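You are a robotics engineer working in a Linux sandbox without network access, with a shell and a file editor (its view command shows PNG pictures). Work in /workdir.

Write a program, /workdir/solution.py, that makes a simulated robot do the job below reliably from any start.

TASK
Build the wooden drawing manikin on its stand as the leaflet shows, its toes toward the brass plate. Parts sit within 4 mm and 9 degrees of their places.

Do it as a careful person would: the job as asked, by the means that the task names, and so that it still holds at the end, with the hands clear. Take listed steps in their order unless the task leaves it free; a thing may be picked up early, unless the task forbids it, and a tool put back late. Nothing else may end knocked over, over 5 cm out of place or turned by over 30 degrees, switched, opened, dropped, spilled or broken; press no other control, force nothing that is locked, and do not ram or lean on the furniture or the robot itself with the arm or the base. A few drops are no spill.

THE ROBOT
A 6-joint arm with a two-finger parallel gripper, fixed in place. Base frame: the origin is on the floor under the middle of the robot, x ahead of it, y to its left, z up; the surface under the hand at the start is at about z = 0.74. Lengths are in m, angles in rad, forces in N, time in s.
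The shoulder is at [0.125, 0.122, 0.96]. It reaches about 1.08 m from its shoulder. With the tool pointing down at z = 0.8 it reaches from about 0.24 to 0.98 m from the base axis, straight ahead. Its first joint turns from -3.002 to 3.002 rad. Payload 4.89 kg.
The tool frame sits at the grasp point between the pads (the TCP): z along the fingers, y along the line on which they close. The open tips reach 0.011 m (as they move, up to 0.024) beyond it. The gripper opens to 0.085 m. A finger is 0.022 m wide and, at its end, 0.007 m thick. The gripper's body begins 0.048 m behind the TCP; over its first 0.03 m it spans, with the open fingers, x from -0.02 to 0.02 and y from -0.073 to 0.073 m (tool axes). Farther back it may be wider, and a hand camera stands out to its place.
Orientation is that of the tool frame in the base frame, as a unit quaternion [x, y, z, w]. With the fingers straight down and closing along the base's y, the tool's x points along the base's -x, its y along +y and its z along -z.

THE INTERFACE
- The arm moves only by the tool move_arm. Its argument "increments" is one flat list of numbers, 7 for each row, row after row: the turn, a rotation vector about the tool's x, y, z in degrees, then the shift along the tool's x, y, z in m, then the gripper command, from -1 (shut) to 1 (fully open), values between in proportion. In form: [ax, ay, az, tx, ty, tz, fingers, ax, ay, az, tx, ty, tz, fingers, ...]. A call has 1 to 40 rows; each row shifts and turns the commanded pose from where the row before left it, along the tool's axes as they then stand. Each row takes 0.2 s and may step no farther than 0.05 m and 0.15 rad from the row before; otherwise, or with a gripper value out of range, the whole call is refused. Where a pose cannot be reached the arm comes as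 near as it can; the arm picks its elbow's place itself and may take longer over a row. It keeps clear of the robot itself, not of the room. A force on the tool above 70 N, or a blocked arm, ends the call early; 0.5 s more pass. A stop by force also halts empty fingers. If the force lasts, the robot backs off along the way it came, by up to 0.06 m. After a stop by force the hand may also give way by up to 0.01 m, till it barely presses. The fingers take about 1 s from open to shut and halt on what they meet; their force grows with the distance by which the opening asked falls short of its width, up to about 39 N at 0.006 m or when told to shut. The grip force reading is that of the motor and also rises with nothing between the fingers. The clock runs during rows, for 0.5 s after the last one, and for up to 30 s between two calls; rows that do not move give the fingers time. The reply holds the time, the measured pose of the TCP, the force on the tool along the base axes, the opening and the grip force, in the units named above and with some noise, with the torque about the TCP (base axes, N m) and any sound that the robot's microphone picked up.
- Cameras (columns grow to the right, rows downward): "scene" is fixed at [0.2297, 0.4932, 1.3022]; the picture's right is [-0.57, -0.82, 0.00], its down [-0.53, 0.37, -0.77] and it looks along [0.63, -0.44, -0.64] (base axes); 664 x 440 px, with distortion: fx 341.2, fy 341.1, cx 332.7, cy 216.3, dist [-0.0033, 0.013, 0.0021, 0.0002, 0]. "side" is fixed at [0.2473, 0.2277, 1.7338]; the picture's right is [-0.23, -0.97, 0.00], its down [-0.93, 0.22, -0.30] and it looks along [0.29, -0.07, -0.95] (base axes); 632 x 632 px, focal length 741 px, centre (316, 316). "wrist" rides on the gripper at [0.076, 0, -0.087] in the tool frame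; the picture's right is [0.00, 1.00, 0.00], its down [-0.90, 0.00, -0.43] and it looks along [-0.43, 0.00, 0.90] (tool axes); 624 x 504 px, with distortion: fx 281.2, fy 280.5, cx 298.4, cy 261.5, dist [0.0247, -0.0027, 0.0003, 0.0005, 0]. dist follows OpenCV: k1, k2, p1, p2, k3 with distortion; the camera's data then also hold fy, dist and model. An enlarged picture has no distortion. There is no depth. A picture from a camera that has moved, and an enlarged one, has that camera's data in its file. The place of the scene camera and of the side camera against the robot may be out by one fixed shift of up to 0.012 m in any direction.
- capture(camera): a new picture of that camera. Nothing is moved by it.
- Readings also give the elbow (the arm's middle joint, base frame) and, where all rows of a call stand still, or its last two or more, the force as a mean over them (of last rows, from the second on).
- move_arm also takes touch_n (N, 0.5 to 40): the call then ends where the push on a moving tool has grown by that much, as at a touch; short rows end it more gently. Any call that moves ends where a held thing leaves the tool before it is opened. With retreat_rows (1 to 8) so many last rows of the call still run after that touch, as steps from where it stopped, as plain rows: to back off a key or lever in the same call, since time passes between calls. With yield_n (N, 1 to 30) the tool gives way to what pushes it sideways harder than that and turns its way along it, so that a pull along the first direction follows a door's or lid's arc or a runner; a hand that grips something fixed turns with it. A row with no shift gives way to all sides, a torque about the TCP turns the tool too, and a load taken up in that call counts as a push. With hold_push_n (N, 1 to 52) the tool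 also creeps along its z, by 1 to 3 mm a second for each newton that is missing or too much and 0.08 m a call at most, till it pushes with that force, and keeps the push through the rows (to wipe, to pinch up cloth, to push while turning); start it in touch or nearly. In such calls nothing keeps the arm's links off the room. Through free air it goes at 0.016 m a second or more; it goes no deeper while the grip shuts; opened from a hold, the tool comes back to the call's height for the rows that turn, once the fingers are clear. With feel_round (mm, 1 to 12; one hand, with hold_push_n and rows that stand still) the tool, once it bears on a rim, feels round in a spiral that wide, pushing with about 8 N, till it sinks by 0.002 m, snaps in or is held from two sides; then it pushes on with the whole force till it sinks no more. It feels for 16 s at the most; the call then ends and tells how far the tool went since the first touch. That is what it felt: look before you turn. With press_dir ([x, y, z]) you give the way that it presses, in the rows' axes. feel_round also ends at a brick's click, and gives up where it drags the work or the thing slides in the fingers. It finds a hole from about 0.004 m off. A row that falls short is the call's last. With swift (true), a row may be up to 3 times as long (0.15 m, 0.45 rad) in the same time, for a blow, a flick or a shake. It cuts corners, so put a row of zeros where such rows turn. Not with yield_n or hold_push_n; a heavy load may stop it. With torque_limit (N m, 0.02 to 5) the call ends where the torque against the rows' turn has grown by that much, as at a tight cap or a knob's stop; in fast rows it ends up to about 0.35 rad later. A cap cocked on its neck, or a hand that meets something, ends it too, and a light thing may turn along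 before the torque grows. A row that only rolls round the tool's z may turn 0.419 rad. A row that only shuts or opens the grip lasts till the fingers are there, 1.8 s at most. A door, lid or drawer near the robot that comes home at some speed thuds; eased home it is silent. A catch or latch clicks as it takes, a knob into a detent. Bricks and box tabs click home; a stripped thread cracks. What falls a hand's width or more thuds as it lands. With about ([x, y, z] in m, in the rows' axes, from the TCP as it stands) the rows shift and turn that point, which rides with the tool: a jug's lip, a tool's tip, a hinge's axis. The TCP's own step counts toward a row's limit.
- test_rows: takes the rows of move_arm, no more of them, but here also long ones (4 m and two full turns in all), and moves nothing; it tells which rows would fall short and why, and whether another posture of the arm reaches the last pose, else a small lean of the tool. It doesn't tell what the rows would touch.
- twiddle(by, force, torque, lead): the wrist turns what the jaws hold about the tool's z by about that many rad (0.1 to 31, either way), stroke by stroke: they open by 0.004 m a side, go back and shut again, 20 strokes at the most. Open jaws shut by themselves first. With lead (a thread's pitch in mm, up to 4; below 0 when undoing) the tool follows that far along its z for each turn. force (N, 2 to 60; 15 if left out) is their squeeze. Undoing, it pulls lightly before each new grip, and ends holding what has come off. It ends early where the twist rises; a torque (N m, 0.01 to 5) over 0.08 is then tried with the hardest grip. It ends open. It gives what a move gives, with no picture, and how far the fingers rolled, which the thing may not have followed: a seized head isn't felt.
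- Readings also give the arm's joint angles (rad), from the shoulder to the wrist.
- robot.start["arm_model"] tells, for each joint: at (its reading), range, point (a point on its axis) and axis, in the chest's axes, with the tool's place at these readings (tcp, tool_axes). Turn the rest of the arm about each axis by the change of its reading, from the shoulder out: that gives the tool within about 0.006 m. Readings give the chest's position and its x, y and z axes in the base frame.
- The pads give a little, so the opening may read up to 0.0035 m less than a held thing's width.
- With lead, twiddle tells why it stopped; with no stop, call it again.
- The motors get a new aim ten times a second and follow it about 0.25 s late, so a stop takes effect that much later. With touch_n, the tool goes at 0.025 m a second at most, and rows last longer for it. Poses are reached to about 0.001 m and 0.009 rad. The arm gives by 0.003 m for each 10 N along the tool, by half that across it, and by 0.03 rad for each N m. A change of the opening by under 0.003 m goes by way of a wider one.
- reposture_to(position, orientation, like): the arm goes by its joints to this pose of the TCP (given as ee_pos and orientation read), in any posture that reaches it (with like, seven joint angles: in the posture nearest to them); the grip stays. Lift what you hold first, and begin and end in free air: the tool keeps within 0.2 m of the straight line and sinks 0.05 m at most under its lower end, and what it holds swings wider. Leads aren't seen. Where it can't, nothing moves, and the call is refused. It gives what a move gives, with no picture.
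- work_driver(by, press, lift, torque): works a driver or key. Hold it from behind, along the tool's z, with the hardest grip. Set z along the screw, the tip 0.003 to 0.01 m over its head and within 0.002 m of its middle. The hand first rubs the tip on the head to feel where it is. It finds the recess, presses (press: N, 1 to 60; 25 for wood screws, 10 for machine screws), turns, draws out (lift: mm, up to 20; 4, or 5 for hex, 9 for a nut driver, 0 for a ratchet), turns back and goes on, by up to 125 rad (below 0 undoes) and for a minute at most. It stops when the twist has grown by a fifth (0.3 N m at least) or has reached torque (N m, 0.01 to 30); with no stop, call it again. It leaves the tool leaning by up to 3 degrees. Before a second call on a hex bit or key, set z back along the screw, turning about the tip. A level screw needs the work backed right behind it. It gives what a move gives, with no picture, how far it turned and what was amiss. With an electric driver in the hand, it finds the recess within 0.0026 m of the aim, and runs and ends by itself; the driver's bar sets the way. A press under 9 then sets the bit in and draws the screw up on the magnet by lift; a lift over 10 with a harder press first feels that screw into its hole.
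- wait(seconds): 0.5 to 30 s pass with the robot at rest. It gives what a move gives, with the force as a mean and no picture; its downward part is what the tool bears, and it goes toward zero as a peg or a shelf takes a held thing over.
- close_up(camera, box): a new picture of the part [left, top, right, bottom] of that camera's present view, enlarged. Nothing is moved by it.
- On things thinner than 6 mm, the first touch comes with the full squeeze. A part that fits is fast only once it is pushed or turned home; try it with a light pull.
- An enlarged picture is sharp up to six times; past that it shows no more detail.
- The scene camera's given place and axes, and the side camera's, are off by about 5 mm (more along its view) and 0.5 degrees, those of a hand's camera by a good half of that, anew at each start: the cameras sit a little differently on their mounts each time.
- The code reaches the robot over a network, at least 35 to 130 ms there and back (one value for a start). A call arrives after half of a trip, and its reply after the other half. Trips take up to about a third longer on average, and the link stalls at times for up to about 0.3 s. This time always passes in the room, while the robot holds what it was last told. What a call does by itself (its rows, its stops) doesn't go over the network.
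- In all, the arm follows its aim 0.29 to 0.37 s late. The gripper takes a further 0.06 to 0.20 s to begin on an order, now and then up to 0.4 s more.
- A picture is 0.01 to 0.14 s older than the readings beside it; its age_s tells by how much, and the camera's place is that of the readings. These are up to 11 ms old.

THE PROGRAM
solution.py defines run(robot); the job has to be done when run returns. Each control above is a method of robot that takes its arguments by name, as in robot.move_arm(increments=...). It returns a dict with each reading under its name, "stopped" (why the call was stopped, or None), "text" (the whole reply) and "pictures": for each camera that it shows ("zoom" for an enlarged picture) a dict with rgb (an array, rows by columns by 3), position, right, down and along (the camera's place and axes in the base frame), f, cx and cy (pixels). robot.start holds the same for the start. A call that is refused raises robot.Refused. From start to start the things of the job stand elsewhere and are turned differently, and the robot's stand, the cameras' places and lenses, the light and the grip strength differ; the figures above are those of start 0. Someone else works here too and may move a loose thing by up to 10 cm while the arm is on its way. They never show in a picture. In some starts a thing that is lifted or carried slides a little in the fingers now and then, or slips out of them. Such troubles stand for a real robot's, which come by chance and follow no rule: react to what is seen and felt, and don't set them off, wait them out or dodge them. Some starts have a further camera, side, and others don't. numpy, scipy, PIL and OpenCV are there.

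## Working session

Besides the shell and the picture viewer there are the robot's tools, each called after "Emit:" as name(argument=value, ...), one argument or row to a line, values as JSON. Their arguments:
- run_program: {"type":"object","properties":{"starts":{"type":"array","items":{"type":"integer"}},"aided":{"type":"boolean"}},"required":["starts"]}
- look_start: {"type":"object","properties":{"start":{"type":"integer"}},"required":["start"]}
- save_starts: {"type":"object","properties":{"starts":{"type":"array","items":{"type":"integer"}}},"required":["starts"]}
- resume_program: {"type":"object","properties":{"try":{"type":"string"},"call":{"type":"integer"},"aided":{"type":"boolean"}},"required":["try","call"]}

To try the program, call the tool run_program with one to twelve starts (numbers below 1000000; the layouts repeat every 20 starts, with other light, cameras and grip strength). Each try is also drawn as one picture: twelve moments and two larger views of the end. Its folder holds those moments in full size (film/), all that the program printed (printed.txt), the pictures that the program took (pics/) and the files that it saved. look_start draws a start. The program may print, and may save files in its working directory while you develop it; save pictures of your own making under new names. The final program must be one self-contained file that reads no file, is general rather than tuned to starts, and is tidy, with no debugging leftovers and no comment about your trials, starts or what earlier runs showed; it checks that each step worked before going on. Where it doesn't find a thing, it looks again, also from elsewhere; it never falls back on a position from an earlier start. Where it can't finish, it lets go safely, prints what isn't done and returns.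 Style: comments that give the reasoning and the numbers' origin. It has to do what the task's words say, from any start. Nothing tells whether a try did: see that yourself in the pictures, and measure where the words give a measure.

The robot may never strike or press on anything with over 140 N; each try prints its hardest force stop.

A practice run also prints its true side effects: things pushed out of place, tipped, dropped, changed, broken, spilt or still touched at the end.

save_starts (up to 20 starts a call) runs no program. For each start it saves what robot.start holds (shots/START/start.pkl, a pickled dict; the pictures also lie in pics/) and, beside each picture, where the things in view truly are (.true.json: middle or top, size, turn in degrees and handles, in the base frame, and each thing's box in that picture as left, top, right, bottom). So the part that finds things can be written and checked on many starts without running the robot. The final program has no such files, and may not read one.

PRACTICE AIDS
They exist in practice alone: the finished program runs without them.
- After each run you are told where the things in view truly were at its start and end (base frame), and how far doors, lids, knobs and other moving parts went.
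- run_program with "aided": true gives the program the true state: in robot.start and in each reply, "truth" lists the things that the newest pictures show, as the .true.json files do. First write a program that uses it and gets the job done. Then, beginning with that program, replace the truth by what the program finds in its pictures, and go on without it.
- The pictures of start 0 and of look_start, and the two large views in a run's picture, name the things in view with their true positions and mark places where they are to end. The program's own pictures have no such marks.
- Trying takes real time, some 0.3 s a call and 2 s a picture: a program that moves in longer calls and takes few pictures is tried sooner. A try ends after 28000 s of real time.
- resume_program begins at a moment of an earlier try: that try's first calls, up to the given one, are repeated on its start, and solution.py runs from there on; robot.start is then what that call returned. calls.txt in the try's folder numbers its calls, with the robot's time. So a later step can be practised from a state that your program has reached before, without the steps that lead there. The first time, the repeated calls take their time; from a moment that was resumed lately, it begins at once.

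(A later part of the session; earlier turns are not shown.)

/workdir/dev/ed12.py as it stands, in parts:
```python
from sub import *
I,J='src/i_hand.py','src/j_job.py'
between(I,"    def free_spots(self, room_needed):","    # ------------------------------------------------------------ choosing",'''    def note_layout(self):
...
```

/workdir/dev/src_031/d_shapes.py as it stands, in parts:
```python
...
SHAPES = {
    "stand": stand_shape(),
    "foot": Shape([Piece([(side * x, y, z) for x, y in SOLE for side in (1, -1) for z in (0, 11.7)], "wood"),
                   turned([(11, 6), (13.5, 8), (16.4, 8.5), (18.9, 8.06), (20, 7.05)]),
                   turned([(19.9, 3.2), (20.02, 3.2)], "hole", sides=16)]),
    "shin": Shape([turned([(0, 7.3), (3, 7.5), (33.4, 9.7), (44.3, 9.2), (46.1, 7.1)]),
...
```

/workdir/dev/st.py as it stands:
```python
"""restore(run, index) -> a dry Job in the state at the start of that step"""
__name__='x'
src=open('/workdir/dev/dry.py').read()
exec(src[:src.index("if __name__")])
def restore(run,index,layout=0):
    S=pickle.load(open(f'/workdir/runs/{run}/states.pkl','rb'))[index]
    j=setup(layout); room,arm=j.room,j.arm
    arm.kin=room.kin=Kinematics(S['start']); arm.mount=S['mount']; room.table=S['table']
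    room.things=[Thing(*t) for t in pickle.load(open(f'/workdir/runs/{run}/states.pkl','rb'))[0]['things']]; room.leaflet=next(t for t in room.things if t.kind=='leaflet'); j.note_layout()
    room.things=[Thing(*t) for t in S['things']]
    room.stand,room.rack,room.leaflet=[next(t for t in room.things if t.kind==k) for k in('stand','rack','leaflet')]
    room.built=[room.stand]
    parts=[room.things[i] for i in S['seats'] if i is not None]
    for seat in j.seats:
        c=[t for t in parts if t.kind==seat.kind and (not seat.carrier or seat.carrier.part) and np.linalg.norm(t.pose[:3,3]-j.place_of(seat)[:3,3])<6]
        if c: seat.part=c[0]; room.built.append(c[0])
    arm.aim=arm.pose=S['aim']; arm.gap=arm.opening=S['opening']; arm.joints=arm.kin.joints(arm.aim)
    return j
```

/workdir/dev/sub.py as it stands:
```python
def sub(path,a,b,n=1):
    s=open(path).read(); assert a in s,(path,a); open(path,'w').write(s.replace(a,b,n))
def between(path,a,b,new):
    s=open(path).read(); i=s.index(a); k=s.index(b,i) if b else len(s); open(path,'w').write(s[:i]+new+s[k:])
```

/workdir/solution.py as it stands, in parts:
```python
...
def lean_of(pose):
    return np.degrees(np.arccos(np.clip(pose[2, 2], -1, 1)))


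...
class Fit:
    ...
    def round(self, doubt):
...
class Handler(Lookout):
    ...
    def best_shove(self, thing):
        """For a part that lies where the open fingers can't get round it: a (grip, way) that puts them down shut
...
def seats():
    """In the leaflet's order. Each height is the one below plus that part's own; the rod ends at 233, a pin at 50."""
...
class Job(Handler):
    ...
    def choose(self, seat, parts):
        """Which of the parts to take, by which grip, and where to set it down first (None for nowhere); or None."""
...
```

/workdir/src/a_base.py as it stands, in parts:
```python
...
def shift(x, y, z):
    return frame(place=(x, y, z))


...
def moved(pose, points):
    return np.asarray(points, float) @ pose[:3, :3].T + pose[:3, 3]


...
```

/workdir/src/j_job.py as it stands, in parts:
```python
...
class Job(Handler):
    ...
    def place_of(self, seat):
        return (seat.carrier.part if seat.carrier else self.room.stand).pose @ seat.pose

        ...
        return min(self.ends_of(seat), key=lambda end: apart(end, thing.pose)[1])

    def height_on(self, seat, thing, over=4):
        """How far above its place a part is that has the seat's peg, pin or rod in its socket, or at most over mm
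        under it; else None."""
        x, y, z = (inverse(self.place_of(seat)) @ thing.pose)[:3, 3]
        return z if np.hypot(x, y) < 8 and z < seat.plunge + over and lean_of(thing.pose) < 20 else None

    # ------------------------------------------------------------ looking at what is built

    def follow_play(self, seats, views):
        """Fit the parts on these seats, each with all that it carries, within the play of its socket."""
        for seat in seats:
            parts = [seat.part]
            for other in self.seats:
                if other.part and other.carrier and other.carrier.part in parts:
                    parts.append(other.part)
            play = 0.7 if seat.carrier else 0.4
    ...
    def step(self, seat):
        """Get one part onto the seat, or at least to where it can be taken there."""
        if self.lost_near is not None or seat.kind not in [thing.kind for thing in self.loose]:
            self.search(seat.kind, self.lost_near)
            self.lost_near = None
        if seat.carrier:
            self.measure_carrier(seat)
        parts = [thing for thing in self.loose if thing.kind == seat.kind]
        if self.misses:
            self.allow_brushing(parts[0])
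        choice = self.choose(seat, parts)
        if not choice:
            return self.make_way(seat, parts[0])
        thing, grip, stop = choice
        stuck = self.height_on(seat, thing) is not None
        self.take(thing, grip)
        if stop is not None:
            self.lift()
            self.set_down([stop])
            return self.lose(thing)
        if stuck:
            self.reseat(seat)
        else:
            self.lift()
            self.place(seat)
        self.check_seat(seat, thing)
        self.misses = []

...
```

```bash
cd /workdir; grep -h PUSHTEST runs/032_start260/log.txt | cut -d' ' -f3- | cut -c1-150; echo; grep -h "BY FEEL\|FORCED\|TOUCH.*travel\|travel.*TOUCH\|UNLOAD" runs/032_start2{60,80,66,69}/log.txt | cut -c1-150; echo; grep -v "find_turn\|identify\|stand_has\|held foot" runs/032_start266/log.txt | awk '/FORCED/{f=1} f' | cut -c1-160 | head -90
```

```text
PUSHTEST before manikin chest [0.504, 0.171, 0.977] 0 [0.943, 1.011]
PUSHTEST before manikin upper arm [0.506, 0.104, 0.989] 3 [0.975, 1.003]
PUSHTEST 8 True [-0.09  0.51  1.47] -3.1550368458437106
PUSHTEST pressed manikin chest [0.504, 0.171, 0.977] 2 [0.942, 1.012]
PUSHTEST pressed manikin upper arm [0.506, 0.103, 0.988] 2 [0.975, 1.001]
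PUSHTEST after manikin chest [0.504, 0.171, 0.977] 0 [0.943, 1.011]
PUSHTEST after manikin upper arm [0.506, 0.104, 0.989] 3 [0.975, 1.003]
PUSHTEST 25 False [-1.07 -2.87 23.39] -4.455036845843551
PUSHTEST pressed manikin chest [0.504, 0.17, 0.977] 3 [0.941, 1.013]
PUSHTEST pressed manikin upper arm [0.506, 0.103, 0.986] 3 [0.972, 1.0]
PUSHTEST after manikin chest [0.504, 0.171, 0.977] 1 [0.942, 1.012]
PUSHTEST after manikin upper arm [0.506, 0.103, 0.988] 4 [0.973, 1.002]

[248 #125] BY FEEL foot 17 [-43. -25. 185.]
[248 #125] FORCED LOSS foot
[255 #126]   ! <genexpr> follow travel gap 9.6 F [-0.4, 0.3, -7.3] z 0.8908 TOUCH 
[255 #126] UNLOAD gap 9.6 [502. 176. 891.]
[410 #179] BY FEEL foot 5 [-0.  0. 55.]
[524 #211] BY FEEL foot 17 [  0. -51. 185.]
[660 #241] BY FEEL foot 10 [-25.  43.  57.]
[777 #272] BY FEEL foot 5 [-0.  0. 55.]
[1006 #331] UNLOAD gap 0.1 [528. 241. 910.]
[1199 #417] BY FEEL shin 10 [25. 44. 55.]
[256 #126] BY FEEL foot 17 [-43. -25. 185.]
[256 #126] FORCED LOSS foot
[265 #127]   ! <genexpr> follow travel gap 9.8 F [-0.1, 0.4, -7.1] z 0.8888 TOUCH 
[265 #127] UNLOAD gap 9.8 [502. 176. 889.]
[1043 #305] BY FEEL foot 5 [-0.  0. 59.]
[1133 #337] BY FEEL foot 5 [ 0. -0. 55.]
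[1386 #427] BY FEEL shin 10 [26. 43. 55.]
[1696 #528] BY FEEL waist ball 5 [ 0. -0. 57.]
[1768 #559] BY FEEL waist ball 5 [-0. -0. 56.]
[327 #150] BY FEEL foot 17 [ 25. -44. 185.]
[327 #150] FORCED LOSS foot
[336 #151]   ! <genexpr> follow travel gap 9.6 F [-0.4, 0.5, -5.9] z 0.8953 TOUCH 
[336 #151] UNLOAD gap 9.6 [ 476. -121.  895.]
[826 #270] BY FEEL foot 5 [ 0. -0. 55.]
[1103 #338] BY FEEL foot 5 [-0.  0. 55.]
[1348 #408] BY FEEL foot 5 [-0.  0. 55.]
[1590 #479] BY FEEL foot 5 [ 0. -0. 55.]
[396 #190] BY FEEL shin 10 [25. 44. 55.]
[1268 #429] BY FEEL upper arm 12 [ 50. -87.  57.]
[1524 #515] UNLOAD gap 14.4 [ 234.  259. 1118.]
[1551 #523] BY FEEL forearm 24 [-87.  49. 295.]
[1655 #556] UNLOAD gap 0.2 [ 388.   83. 1042.]
[1821 #622] BY FEEL forearm 5 [-0.  0. 59.]
[1918 #656] UNLOAD gap 0.0 [418.  32. 854.]
[2339 #763] BY FEEL forearm 5 [-0.  1. 59.]
[2462 #792] BY FEEL forearm 10 [ 43. -25.  59.]
[2561 #828] BY FEEL forearm 5 [-0. -0. 55.]

[327 #150] FORCED LOSS foot
[336 #151]   ! <genexpr> follow travel gap 9.6 F [-0.4, 0.5, -5.9] z 0.8953 TOUCH 
[336 #151] TROUBLE in step : the hand has met something
[336 #151] UNLOAD gap 9.6 [ 476. -121.  895.]
[340 #153]        fingers unload _ gap 25.0 F [-0.5, -0.8, 0.1] z 0.8951  
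[340 #153] TROUBLE in unload : the foot slipped out of the fingers
[340 #153] FORGET foot [ 491. -121.  869.]
[340 #153] ===== inspect
[340 #153] MEASURE STAND
[368 #172] fit29 measure_stand stand [ 0.05  0.18  0.    0.    0.   -0.07] match 0.80 worst 0.65 2397 T [-0.4  0.1 -0.5] [ 0.  0.  0. -0.  0.  0.]
[368 #172] stand [ 476.41 -130.15  856.48] 50.7 table 739.98
[368 #172] inspected
[368 #172] ===== foot
[368 #172] scan [ 491. -121.] 0 missing 1
[374 #175]        fingers scan _ gap 85.3 F [0.1, -0.1, 0.1] z 1.1327  
[437 #182] TURN STAND 26 50.7
[459 #185]        fingers reach turn_stand gap 22.2 F [-0.3, 0.6, 1.2] z 1.0296  
[468 #189]        fingers turn_stand _ gap 3.9 F [1.6, 1.6, -0.2] z 0.9519  
[484 #193]        fingers turn_stand _ gap 21.8 F [-0.8, -1.0, -0.1] z 0.9517  
[501 #194] ===== inspect
[501 #194] MEASURE STAND
[551 #213] fit33 measure_stand stand [0.09 0.03 0.   0.   0.   0.32] match 0.78 worst 0.67 2140 T [-0.6  0.1 -0.5] [ 0.  0.  0. -0.  0.  0.]
[551 #213] stand [ 474.57 -131.12  856.48] 76.7 table 739.98
[551 #213] inspected
[551 #213] ===== foot
[571 #213] take foot [631.  41. 750.] lean 0 cost 65 w 17 pitch 30 com [13.  9. 29.]
[600 #216]        fingers reach come_over gap 25.7 F [0.0, 0.5, 0.8] z 0.8466  
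[602 #217] fit34 come_over foot [-0.04 -0.78 -0.03  0.    0.    0.47] match 0.78 301 T [-0.   0.8  0. ]
[608 #220]        fingers take _ gap 16.6 F [0.1, 0.3, 0.5] z 0.7798  
[648 #233]        feel [ 0.24 -0.44 33.27] F [-0.46  0.04 -0.25]  
[652 #234]        feel [-0.37  0.85 18.47] F [-1.25  0.53 -0.5 ] TOUCH 
[654 #235]        rest [-0.35  0.75 18.47] F [-0.66  0.83 -0.6 ]  
[656 #236]        press [-0.35  0.75 18.57] F [-0.88 -0.21 -1.3 ]  
[658 #237]        feel [-0.33  0.66 16.97] F [-0.31  0.44  0.  ] TOUCH 
[660 #238]        rest [-0.33  0.66 16.97] F [-0.18 -0.05  0.06]  
[663 #239]        feel [-0.85  0.79 15.87] F [-0.81 -0.5   0.8 ] TOUCH 
[665 #240]        rest [-0.76  0.76 15.97] F [-0.87  0.05 -0.44]  
[667 #241]        press [-0.76  0.76 16.07] F [-0.76 -0.28  0.1 ]  
[670 #242]        feel [-0.94  0.76 15.87] F [-0.09  0.39  0.3 ] TOUCH 
[672 #243]        rest [-0.88  0.83 15.97] F [-0.25  0.15  0.37]  
[675 #244] fit41 SLID foot score 0.50 gap 16.6 T [0.4 0.5 1. ] by [0.25 1.09 0.94] turn [0.  2.5 0. ] T [ 0.1 -0.6  0.1]
[675 #244] insert -> True calls 12 [ 0.67  0.84 16.92]
[679 #245]        fingers let_go release gap 25.5 F [0.0, 0.7, -0.3] z 0.8158  
[685 #247] fit42 check_seat foot [ 0.05  0.6  -0.87  0.18 -0.22  0.46] match 0.19 127 T [-0.1 -0.4 17.9]
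[707 #253] fit43 examine foot [ 0.56 -0.31  1.93 -3.   -3.04 -1.49] match 0.92 worst 0.88 174 T [-0.3  0.  -0.5] of [0.12 0.18 0.2  0.2  0.92 0.91 0.31 0.38 0.2
[707 #253] NOT HOME foot [ 0.6 -0.3 16.9 -3.  -3.  -1.5]
[707 #253] TROUBLE in step : the foot is not home
[707 #253] ===== foot
[733 #253] take foot [ 483. -117.  787.] lean 4 cost 20 w 46.7 pitch 35 com [ 6. -2. 19.]
[761 #257]        fingers reach come_over gap 55.7 F [-0.1, 0.4, 0.1] z 1.0214  
[766 #260] fit46 come_over foot [-0.1  -0.14 -0.03  0.    0.    0.25] match 0.89 239 T [-0.2  0.2 -0.5]
[774 #263]        fingers take _ gap 46.4 F [-0.5, 0.0, -0.2] z 0.8039  
[780 #265] SET DOWN [ 564. -231.  745.] 27 1
[826 #270] BY FEEL foot 5 [ 0. -0. 55.]
[851 #274]   ! <genexpr> follow feel gap 46.4 F [0.3, -0.1, 0.4] z 0.7708 TOUCH 
[852 #275]        fingers let_go set_down gap 55.5 F [0.8, 0.1, 0.1] z 0.7708  
[854 #276] FORGET foot [ 552. -227.  754.]
[854 #276] ===== foot
[854 #276] scan [ 552. -227.] 0 missing 1
[861 #279]        fingers scan _ gap 85.3 F [0.0, 0.2, 0.5] z 1.1326  
[892 #286] take foot [ 551. -233.  750.] lean 0 cost 65 w 17 pitch 30 com [13.  9. 29.]
[909 #290]        fingers reach come_over gap 26.1 F [-1.1, -0.4, -0.4] z 0.8467  
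[914 #293] fit54 come_over foot [-0.17  0.11 -0.03  0.    0.   -0.11] match 0.97 300 T [-0.3 -0.   0. ]
[922 #296]        fingers take _ gap 16.5 F [0.0, -0.2, 1.9] z 0.7784  
[972 #307]        feel [-0.63  0.34 31.89] F [ 0.02  0.21 -0.02]  
[976 #308]        feel [-0.2  -0.01 18.65] F [0.19 1.38 0.3 ] TOUCH 
[978 #309]        rest [-0.4  -0.04 18.66] F [-0.03  0.13  0.72]  
[981 #310]        feel [-0.29 -0.13 18.46] F [-0.5   0.39  0.7 ] TOUCH 
[982 #311]        rest [-0.23 -0.07 18.45] F [ 0.03 -0.37  1.18]  
[986 #312] insert -> True calls 6 [-0.23 -0.07 18.45]
[988 #313]        fingers let_go release gap 25.7 F [-0.3, -0.2, -0.7] z 0.817  
[992 #315] fit60 check_seat foot [ 0.15  0.03 -2.21 -0.37  0.69 -4.45] match 0.09 127 T [-0.4  0.4 20.1]
[1011 #321] fit61 examine foot [ 0.25  0.26  1.89 -2.66 -3.7  -0.85] match 0.93 worst 0.93 174 T [0.2 0.2 0.6] of [0.09 0.1  0.2  0.28 0.93 0.91 0.3  0.35 0.19 
[1011 #321] NOT HOME foot [ 0.3  0.3 16.9 -2.7 -3.7 -0.9]
[1011 #321] TROUBLE in step : the foot is not home
[1011 #321] ===== foot
[1029 #321] take foot [ 483. -117.  787.] lean 5 cost 18 w 46.7 pitch 35 com [ 6. -2. 19.]
[1048 #325]        fingers reach come_over gap 55.6 F [-0.3, 0.3, 0.2] z 1.02  
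[1053 #328] fit64 come_over foot [ 0.33 -0.29 -0.03  0.    0.    0.2 ] match 0.92 236 T [-0.1  0.5  0.6]
[1059 #331]        fingers take _ gap 46.9 F [-0.8, -0.3, 0.7] z 0.8048  
[1065 #333] SET DOWN [ 564. -231.  745.] 27 1
[1103 #338] BY FEEL foot 5 [-0.  0. 55.]
[1122 #342]   ! <genexpr> follow feel gap 46.9 F [0.7, 0.0, 0.4] z 0.7713 TOUCH 
[1123 #343]        fingers let_go set_down gap 55.4 F [-0.8, -1.2, -0.2] z 0.7712  
[1125 #344] FORGET foot [ 552. -227.  754.]
[1125 #344] ===== foot
[1125 #344] scan [ 552. -227.] 0 missing 1
[1130 #347]        fingers scan _ gap 85.2 F [0.0, -0.5, 0.3] z 1.1319  
[1165 #356] take foot [ 552. -233.  750.] lean 0 cost 65 w 17 pitch 30 com [13.  9. 29.]
[1183 #360]        fingers reach come_over gap 26.3 F [-0.1, 0.8, 0.0] z 0.8471  
```

View /workdir/runs/032_start266/film.png

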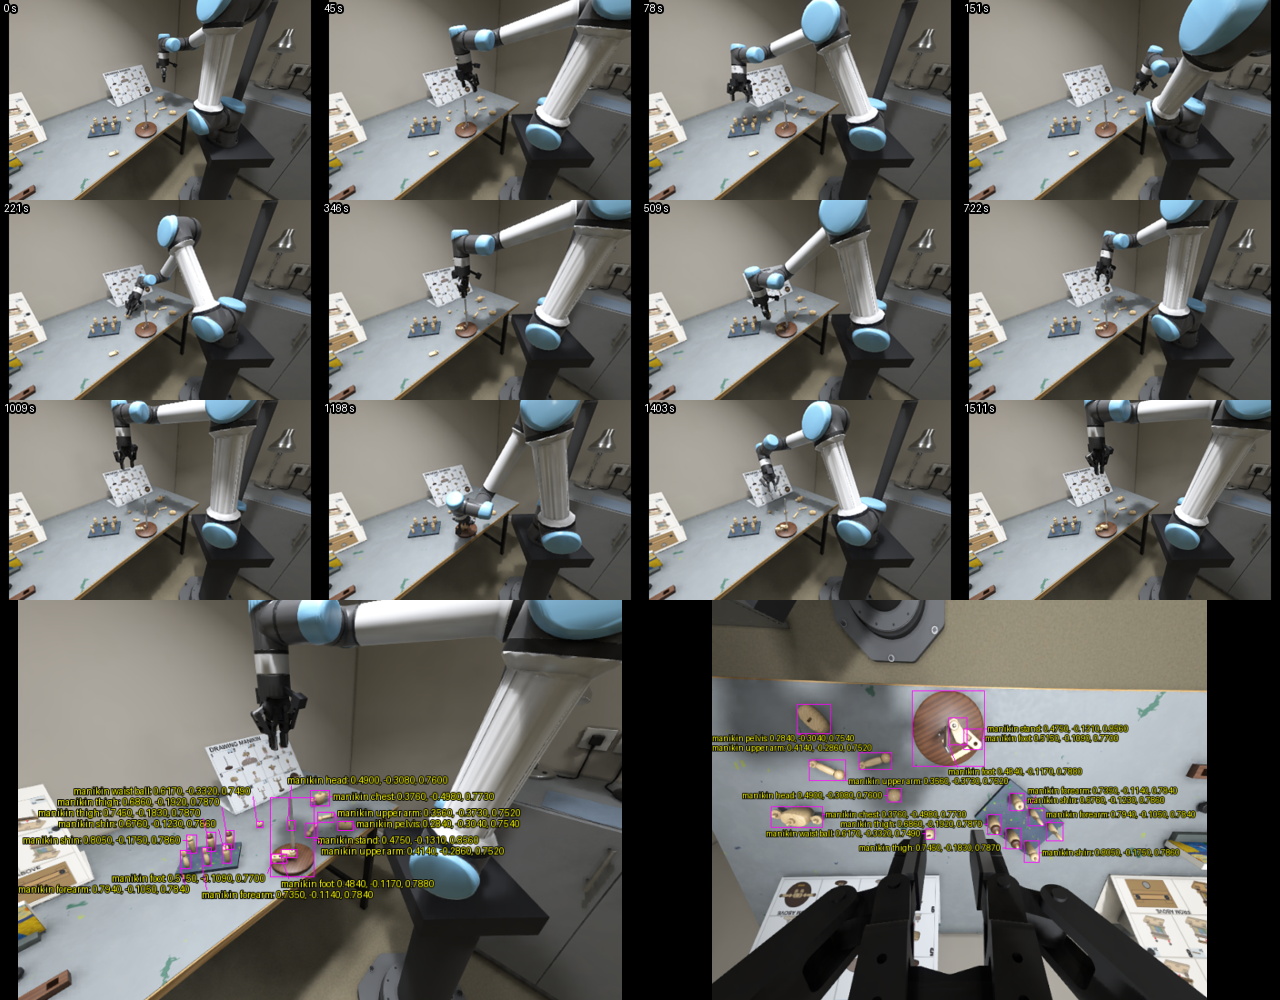

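```bash
cd /workdir; PYTHONPATH=dev python3 - <<'E'
from sub import *
sub('src/j_job.py','''    # ------------------------------------------------------------ looking at what is built
''','''    def blocks(self, seat, thing):
        """Whether a part has fallen into the room that the seat's own part needs on its way down."""
        needed = [moved(self.place_of(seat) @ shift(0, 0, height), SHAPES[seat.kind].cloud)
                  for height in range(0, seat.plunge + 1, 10)]
        distances = KDTree(np.vstack(needed)).query(moved(thing.pose, thing.shape.cloud))[0]
        return distances.min() < 4 and self.height_on(seat, thing) is None

    # ------------------------------------------------------------ looking at what is built
''')
sub('src/j_job.py','''        if self.misses:
            self.allow_brushing''','''        parts = [thing for thing in parts if self.blocks(seat, thing)] or parts
        if self.misses:
            self.allow_brushing''')
E
for s in 280 269; do echo "=== $s"; grep "TROUBLE\| take [a-z ]* \[\|SET DOWN\|TURN\|SHOVE\|RESEAT\|UNLOAD\|NOT HOME\|out of reach\|refused\|identify.*lean [1-9]" runs/032_start$s/log.txt | cut -c1-175 | awk '/TROUBLE/&&!f{f=1} f' | head -32; done
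```

```text
=== 280
[265 #127] TROUBLE in step : the hand has met something
[265 #127] UNLOAD gap 9.8 [502. 176. 889.]
[269 #129] TROUBLE in unload : the foot slipped out of the fingers
[317 #162] identify [476. 205.] 0.97 -> foot [475.4 202.3 769.4] 14 lean 151
[387 #162] TURN STAND 16 -88.1
[520 #197] take foot [431.  43. 751.] lean 0 cost 17 w 46.7 pitch 30 com [ 6.  2. 19.]
[671 #226] NOT HOME foot [ 0.4 -0.1  5.8 -0.8  0.4 12.5]
[689 #232] NOT HOME foot [-0.4 -0.4  5.8 -2.2  2.  13.1]
[689 #232] TROUBLE in step : the foot is not home
[692 #232] take foot [491. 182. 777.] lean 3 cost 26 w 46.7 pitch 35 com [ 6.  2. 19.]
[721 #243] RESEAT 5.789929387173856 2.9
[791 #251] SHOVE foot [475. 202. 769.] way [ 0. 60.  0.] lean 50
[831 #258] TROUBLE in shove : the foot is not where it was
[852 #267] identify [471. 205.] 0.97 -> foot [469.2 204.5 768.8] -93 lean 162
[884 #267] SHOVE foot [469. 204. 769.] way [ 0. 60.  0.] lean 20
[936 #280] SHOVED by T [ 1.1 10.9  0.2]
[936 #280] TROUBLE in step : the foot offered no grip
[954 #289] identify [472. 215.] 0.97 -> foot [469.5 214.7 769.3] -73 lean 162
[980 #289] take foot [469. 215. 769.] lean 162 cost 103 w 46.7 pitch 135 com [-11.   2.  21.]
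[1025 #301] SET DOWN [486.  30. 756.] 117 1
[1077 #321] identify [493.  36.] 0.92 -> foot [495.2  38.8 750.7] 112 lean 92
[1086 #321] take foot [495.  39. 751.] lean 92 cost 30 w 46.7 pitch 50 com [-5.  2. 19.]
[1116 #333] SET DOWN [421.  61. 745.] 27 1
[1170 #354] take foot [432.  62. 751.] lean 0 cost 17 w 46.7 pitch 30 com [ 6. -2. 19.]
[1277 #385] take shin [551. 361. 787.] lean 0 cost 13 w 19.6 pitch 30 com [ 6. -0. 15.]
[1342 #410] take shin [652. 457. 787.] lean 0 cost 13 w 19.6 pitch 30 com [ 6. -0. 15.]
[1416 #436] take thigh [618. 341. 788.] lean 0 cost 13 w 24.7 pitch 30 com [2. 0. 9.]
[1484 #461] take thigh [635. 399. 788.] lean 0 cost 13 w 24.7 pitch 30 com [ 2. -0.  9.]
[1550 #487] take pelvis [ 523. -206.  755.] lean 0 cost 6 w 32.2 pitch 20 com [ 1.  0. 17.]
[1651 #512] take waist ball [624. -61. 752.] lean 98 cost 44 w 26.4 pitch 70 com [ 3. -0. 19.]
[1673 #521] SET DOWN [670. 201. 744.] 22 1
[1723 #543] identify [670. 197.] 0.97 -> waist ball [671.3 196.3 754.2] -33 lean 91
=== 269
[1524 #515] TROUBLE in measure_carrier : the arm did not arrive (out of reach, approached as far as the arm can)
[1524 #515] UNLOAD gap 14.4 [ 234.  259. 1118.]
[1525 #516] SET DOWN [465. 285. 740.] 0 72
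[1614 #542] take forearm [486.  66. 773.] lean 0 cost 1 w 14.9 pitch 10 com [-1.  0.  2.]
[1655 #556] TROUBLE in step : the arm did not arrive (stopped in row 23: the held thing left the tool; the commanded pose is now the measured one)
[1655 #556] UNLOAD gap 0.2 [ 388.   83. 1042.]
[1657 #558] TROUBLE in unload : the forearm slipped out of the fingers
[1736 #601] identify [452.  97.] 0.87 -> forearm [456.3  99.  746.2] -169 lean 94
[1761 #605] take forearm [456.  99. 746.] lean 94 cost 40 w 14.9 pitch 100 com [-11.  -0.  22.]
[1796 #617] SET DOWN [402.  68. 749.] 94 1
[1856 #638] identify [426.  55.] 0.95 -> forearm [429.5  53.7 745.9] 63 lean 93
[1874 #642] take forearm [429.  54. 746.] lean 93 cost 109 w 14.9 pitch 45 com [-14.   0.  16.]
[1907 #654] SET DOWN [425.  55. 740.] 0 1
[1918 #656] TROUBLE in set_down : the arm did not arrive (stopped in row 35: the held thing left the tool; the commanded pose is now the measured one)
[1918 #656] UNLOAD gap 0.0 [418.  32. 854.]
[1920 #658] TROUBLE in unload : the forearm slipped out of the fingers
[2005 #698] identify [406. 111.] 0.93 -> forearm [408.6 113.6 746.2] 123 lean 94
[2067 #702] SHOVE forearm [409. 114. 746.] way [ 52. -30.   0.] lean 50
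[2101 #709] TROUBLE in shove : the forearm is not where it was
[2115 #717] identify [405. 113.] 0.90 -> forearm [408.2 113.9 746.2] 123 lean 94
[2176 #721] SHOVE forearm [408. 114. 746.] way [ 56. -21.   0.] lean 50
[2235 #734] SHOVED by T [30.7  6.3 -0.2] yaw 51.3
[2235 #734] TROUBLE in step : the forearm offered no grip
[2253 #742] identify [435. 117.] 0.86 -> forearm [438.7 118.8 746.2] 175 lean 94
[2276 #746] take forearm [439. 119. 746.] lean 94 cost 45 w 14.9 pitch 110 com [-7. -0. 25.]
[2312 #758] SET DOWN [402.  68. 749.] 94 1
[2497 #807] identify [426.  54.] 0.94 -> forearm [429.8  52.7 745.7] 65 lean 94
[2512 #811] take forearm [430.  53. 746.] lean 94 cost 116 w 14.9 pitch 45 com [-16.   0.  16.]
[2542 #823] SET DOWN [425.  55. 740.] 0 1
[2598 #848] take forearm [424.  55. 773.] lean 0 cost 0 w 14.9 pitch 0 com [-0.  0.  1.]
[2691 #875]        refused 17 would fall short: row 2, 3, 4, 7 (row 2: the arm would meet the robot's body; short by 0.028 m and 0.0 rad; another posture of the arm reaches th
[2691 #876]        refused 19 would fall short: row 2, 3, 4 (row 2: the arm would meet the robot's body; short by 0.028 m and 0.0 rad; another posture of the arm reaches the l
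```

```bash
cd /workdir; cat > dev/blk.py <<'E'
exec(open('/workdir/dev/st.py').read())
run,idx=sys.argv[1],int(sys.argv[2])
j=restore(run,idx,int(run[-3:])%20); room=j.room
for seat in j.seats[:2]:
    parts=[t for t in j.loose if t.kind=='foot']; t0=time.time()
    b=[t for t in parts if j.blocks(seat,t)]
    print(run,seat.pose[0,3],[(np.round(t.middle),round(lean_of(t.pose)),bool(j.blocks(seat,t))) for t in parts],'%.2fs'%(time.time()-t0))
    if b:
        c=j.choose(seat,b); print('  choice',c and (np.round(c[0].middle),c[1].width,round(c[1].cost),c[2] is not None), 'shove',(not c) and bool(j.best_shove(b[0])),'%.0fs'%(time.time()-t0))
E
(timeout 250 python3 dev/blk.py 032_start266 2 & timeout 250 python3 dev/blk.py 032_start280 2; wait)
cat src/*.py > solution.py; awk 'length>120' solution.py; python3 -m pyflakes solution.py 2>&1 | head; python3 -c "import solution"; wc solution.py; grep -n -i "start [0-9]\|trial\|earlier run\|debug\|truth\|open(" solution.py; grep -n -B3 "^# -----" solution.py | grep -v "^--$" | cut -c1-110 | head -50
```

```text
032_start266 -16.0 [(array([631.,  41., 750.]), 0, False)] 0.01s
032_start266 16.0 [(array([631.,  41., 750.]), 0, False)] 0.01s
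032_start280 -16.0 [(array([431.,  43., 751.]), 0, False), (array([475., 202., 769.]), 151, True)] 0.01s
  choice None shove True 42s
032_start280 16.0 [(array([431.,  43., 751.]), 0, False), (array([475., 202., 769.]), 151, False)] 0.01s
python3.13: No module named pyflakes
  2516  17427 134865 solution.py
33-    """Looking and trying again has not helped."""
34-
35-
36:# ---------------------------------------------------------------- poses
113-    return [shift(*(b[:3, 3] - a[:3, 3]) * t) @ a @ twist(np.r_[0, 0, 0, spin * t])
114-            for t in np.arange(1, count + 1) / count]
115-
116:# ---------------------------------------------------------------- the arm's kinematics
186-        count = int(max(1, np.ceil(spans[0] / step), np.ceil(spans[1] / 8)))
187-        return [self.chain(qa + (qb - qa) * t)[0] for t in np.arange(1, count) / count] + [b]
188-
189:# ---------------------------------------------------------------- the arm and its camera
312-        reply = self.robot.close_up(camera="wrist", box=[int(v) for v in box or (0, 0, width, height)])
313-        return View(reply["pictures"]["zoom"], self.pose, self.gap).without(self.cast)
314-
315:# ---------------------------------------------------------------- the shapes of the kit
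526-        pieces += [Piece(corners * [1, side, 1], "hand") for side in (1, -1)]
527-    return pieces
528-
529:# ---------------------------------------------------------------- fitting shapes to pictures
836-                found.append((*self.slide(view, edges, roll), roll))
837-        slide, score, roll = max(found, key=lambda way: way[1] + 0.01 * (way[2] is not STILL))
838-        return None if slide is STILL and roll is STILL else slide @ roll @ self.grip, score
839:# ---------------------------------------------------------------- keeping clear of things
1064-                yield out[1:] + across, back[-2::-1]
1065-
1066-
1067:# ---------------------------------------------------------------- choosing a grip
1167-    return 100 * np.exp(-clearance / 3.5) if clearance > 2 else np.inf
1168-
1169-
1170:# ---------------------------------------------------------------- finding things in pictures
1396-    wood = wood_mask(view, view.f / np.linalg.norm(thing.middle - camera[:3, 3]))
1397-    return cv2.countNonZero(free & wood) / cv2.countNonZero(free)
1398-
1399:# ---------------------------------------------------------------- looking round
1792-                self.forget(thing)
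1793-        raise Hopeless(f"the {kind} is not to be found")
1794-
1795:# ---------------------------------------------------------------- handling parts
2100-        self.let_go(arm.pose @ self.load.grip)
2101-
2102-
2103:# ---------------------------------------------------------------- the job
```

```bash
cd /workdir && ls src && wc -l src/*.py && grep -n '^# ----' solution.py && for f in src/*.py; do echo "== $f"; head -3 $f | cut -c1-100; echo ...; tail -2 $f | cut -c1-100; done
```

```text
a_base.py
b_kin.py
c_arm.py
d_shapes.py
e_fit.py
f_plan.py
g_find.py
h_look.py
i_hand.py
j_job.py
z_run.py
   115 src/a_base.py
    73 src/b_kin.py
   126 src/c_arm.py
   214 src/d_shapes.py
   310 src/e_fit.py
   330 src/f_plan.py
   229 src/g_find.py
   396 src/h_look.py
   307 src/i_hand.py
   404 src/j_job.py
    12 src/z_run.py
  2516 total
36:# ---------------------------------------------------------------- poses
116:# ---------------------------------------------------------------- the arm's kinematics
189:# ---------------------------------------------------------------- the arm and its camera
315:# ---------------------------------------------------------------- the shapes of the kit
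529:# ---------------------------------------------------------------- fitting shapes to pictures
839:# ---------------------------------------------------------------- keeping clear of things
1067:# ---------------------------------------------------------------- choosing a grip
1170:# ---------------------------------------------------------------- finding things in pictures
1399:# ---------------------------------------------------------------- looking round
1795:# ---------------------------------------------------------------- handling parts
2103:# ---------------------------------------------------------------- the job
== src/a_base.py
"""Build the wooden drawing manikin on its stand.

Lengths are in mm and angles in degrees unless a name says otherwise; a pose is a 4 x 4 matrix.
...
            for t in np.arange(1, count + 1) / count]

== src/b_kin.py
# ---------------------------------------------------------------- the arm's kinematics

class Kinematics:
...
        return [self.chain(qa + (qb - qa) * t)[0] for t in np.arange(1, count) / count] + [b]

== src/c_arm.py
# ---------------------------------------------------------------- the arm and its camera

OPEN = 85.0
...
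        return View(reply["pictures"]["zoom"], self.pose, self.gap).without(self.cast)

== src/d_shapes.py
# ---------------------------------------------------------------- the shapes of the kit
# The sizes were measured from enlarged pictures, to about 0.1 mm. A part's origin is the mouth of i
# socket, its z is up as it sits in the manikin, its x runs from shoulder to shoulder, the toes poin
...
    return pieces

== src/e_fit.py
# ---------------------------------------------------------------- fitting shapes to pictures

def first_hit(pieces, origin, rays):
...
        slide, score, roll = max(found, key=lambda way: way[1] + 0.01 * (way[2] is not STILL))
        return None if slide is STILL and roll is STILL else slide @ roll @ self.grip, score
== src/f_plan.py
# ---------------------------------------------------------------- keeping clear of things

FAR = 30.0          # clearances are worked out only up to this
...
    return 100 * np.exp(-clearance / 3.5) if clearance > 2 else np.inf

== src/g_find.py

# ---------------------------------------------------------------- finding things in pictures

...
    wood = wood_mask(view, view.f / np.linalg.norm(thing.middle - camera[:3, 3]))
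    return cv2.countNonZero(free & wood) / cv2.countNonZero(free)
== src/h_look.py

# ---------------------------------------------------------------- looking round

...
                self.forget(thing)
        raise Hopeless(f"the {kind} is not to be found")
== src/i_hand.py

# ---------------------------------------------------------------- handling parts

...
        arm.feel(shift(0, 0, self.room.table - hand_bottom(arm.aim, arm.gap, self.load)) @ arm.aim, 
        self.let_go(arm.pose @ self.load.grip)
== src/j_job.py


# ---------------------------------------------------------------- the job
...
        if self.room.stand and not self.load:
            self.look_down_on(self.room.stand.middle)
== src/z_run.py


def run(robot):
...
        with contextlib.suppress(Trouble, Hopeless, robot.Refused):
            job.give_up()
```

```bash
cd /workdir && cat > dev/build.py <<'E'
import glob
parts=[open(f).read().strip("\n") for f in sorted(glob.glob("src/*.py"))]
open("solution.py","w").write("\n\n\n".join(parts)+"\n")
E
python dev/build.py && python -c "import solution" && wc -l solution.py && cat src/z_run.py && sed -n 1,36p solution.py && cp solution.py dev/final_A.py
```

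```text
2524 solution.py


def run(robot):
    job = Job(robot)
    try:
        job.build()
        print("The manikin is built.")
    except (Trouble, Hopeless, robot.Refused) as reason:
        undone = ", ".join(seat.kind for seat in job.seats if not seat.part)
        print(f"Stopped: {reason}.", f"Not on the stand: {undone}." if undone else "The last check is not done.")
        with contextlib.suppress(Trouble, Hopeless, robot.Refused):
            job.give_up()
"""Build the wooden drawing manikin on its stand.

Lengths are in mm and angles in degrees unless a name says otherwise; a pose is a 4 x 4 matrix.
"""
import collections
import contextlib
import functools
import itertools

import cv2
import numpy as np
from scipy.spatial import ConvexHull, KDTree
from scipy.spatial.transform import Rotation


class Trouble(Exception):
    """A step did not work out; the text says which."""


class NoWay(Trouble):
    """The hand can't get to where it should."""


class Lost(Trouble):
    """A part is not where it was thought to be."""

    def __init__(self, thing, text):
        super().__init__(f"the {thing.kind} {text}")
        self.thing = thing


class Hopeless(Exception):
    """Looking and trying again has not helped."""


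# ---------------------------------------------------------------- poses
```

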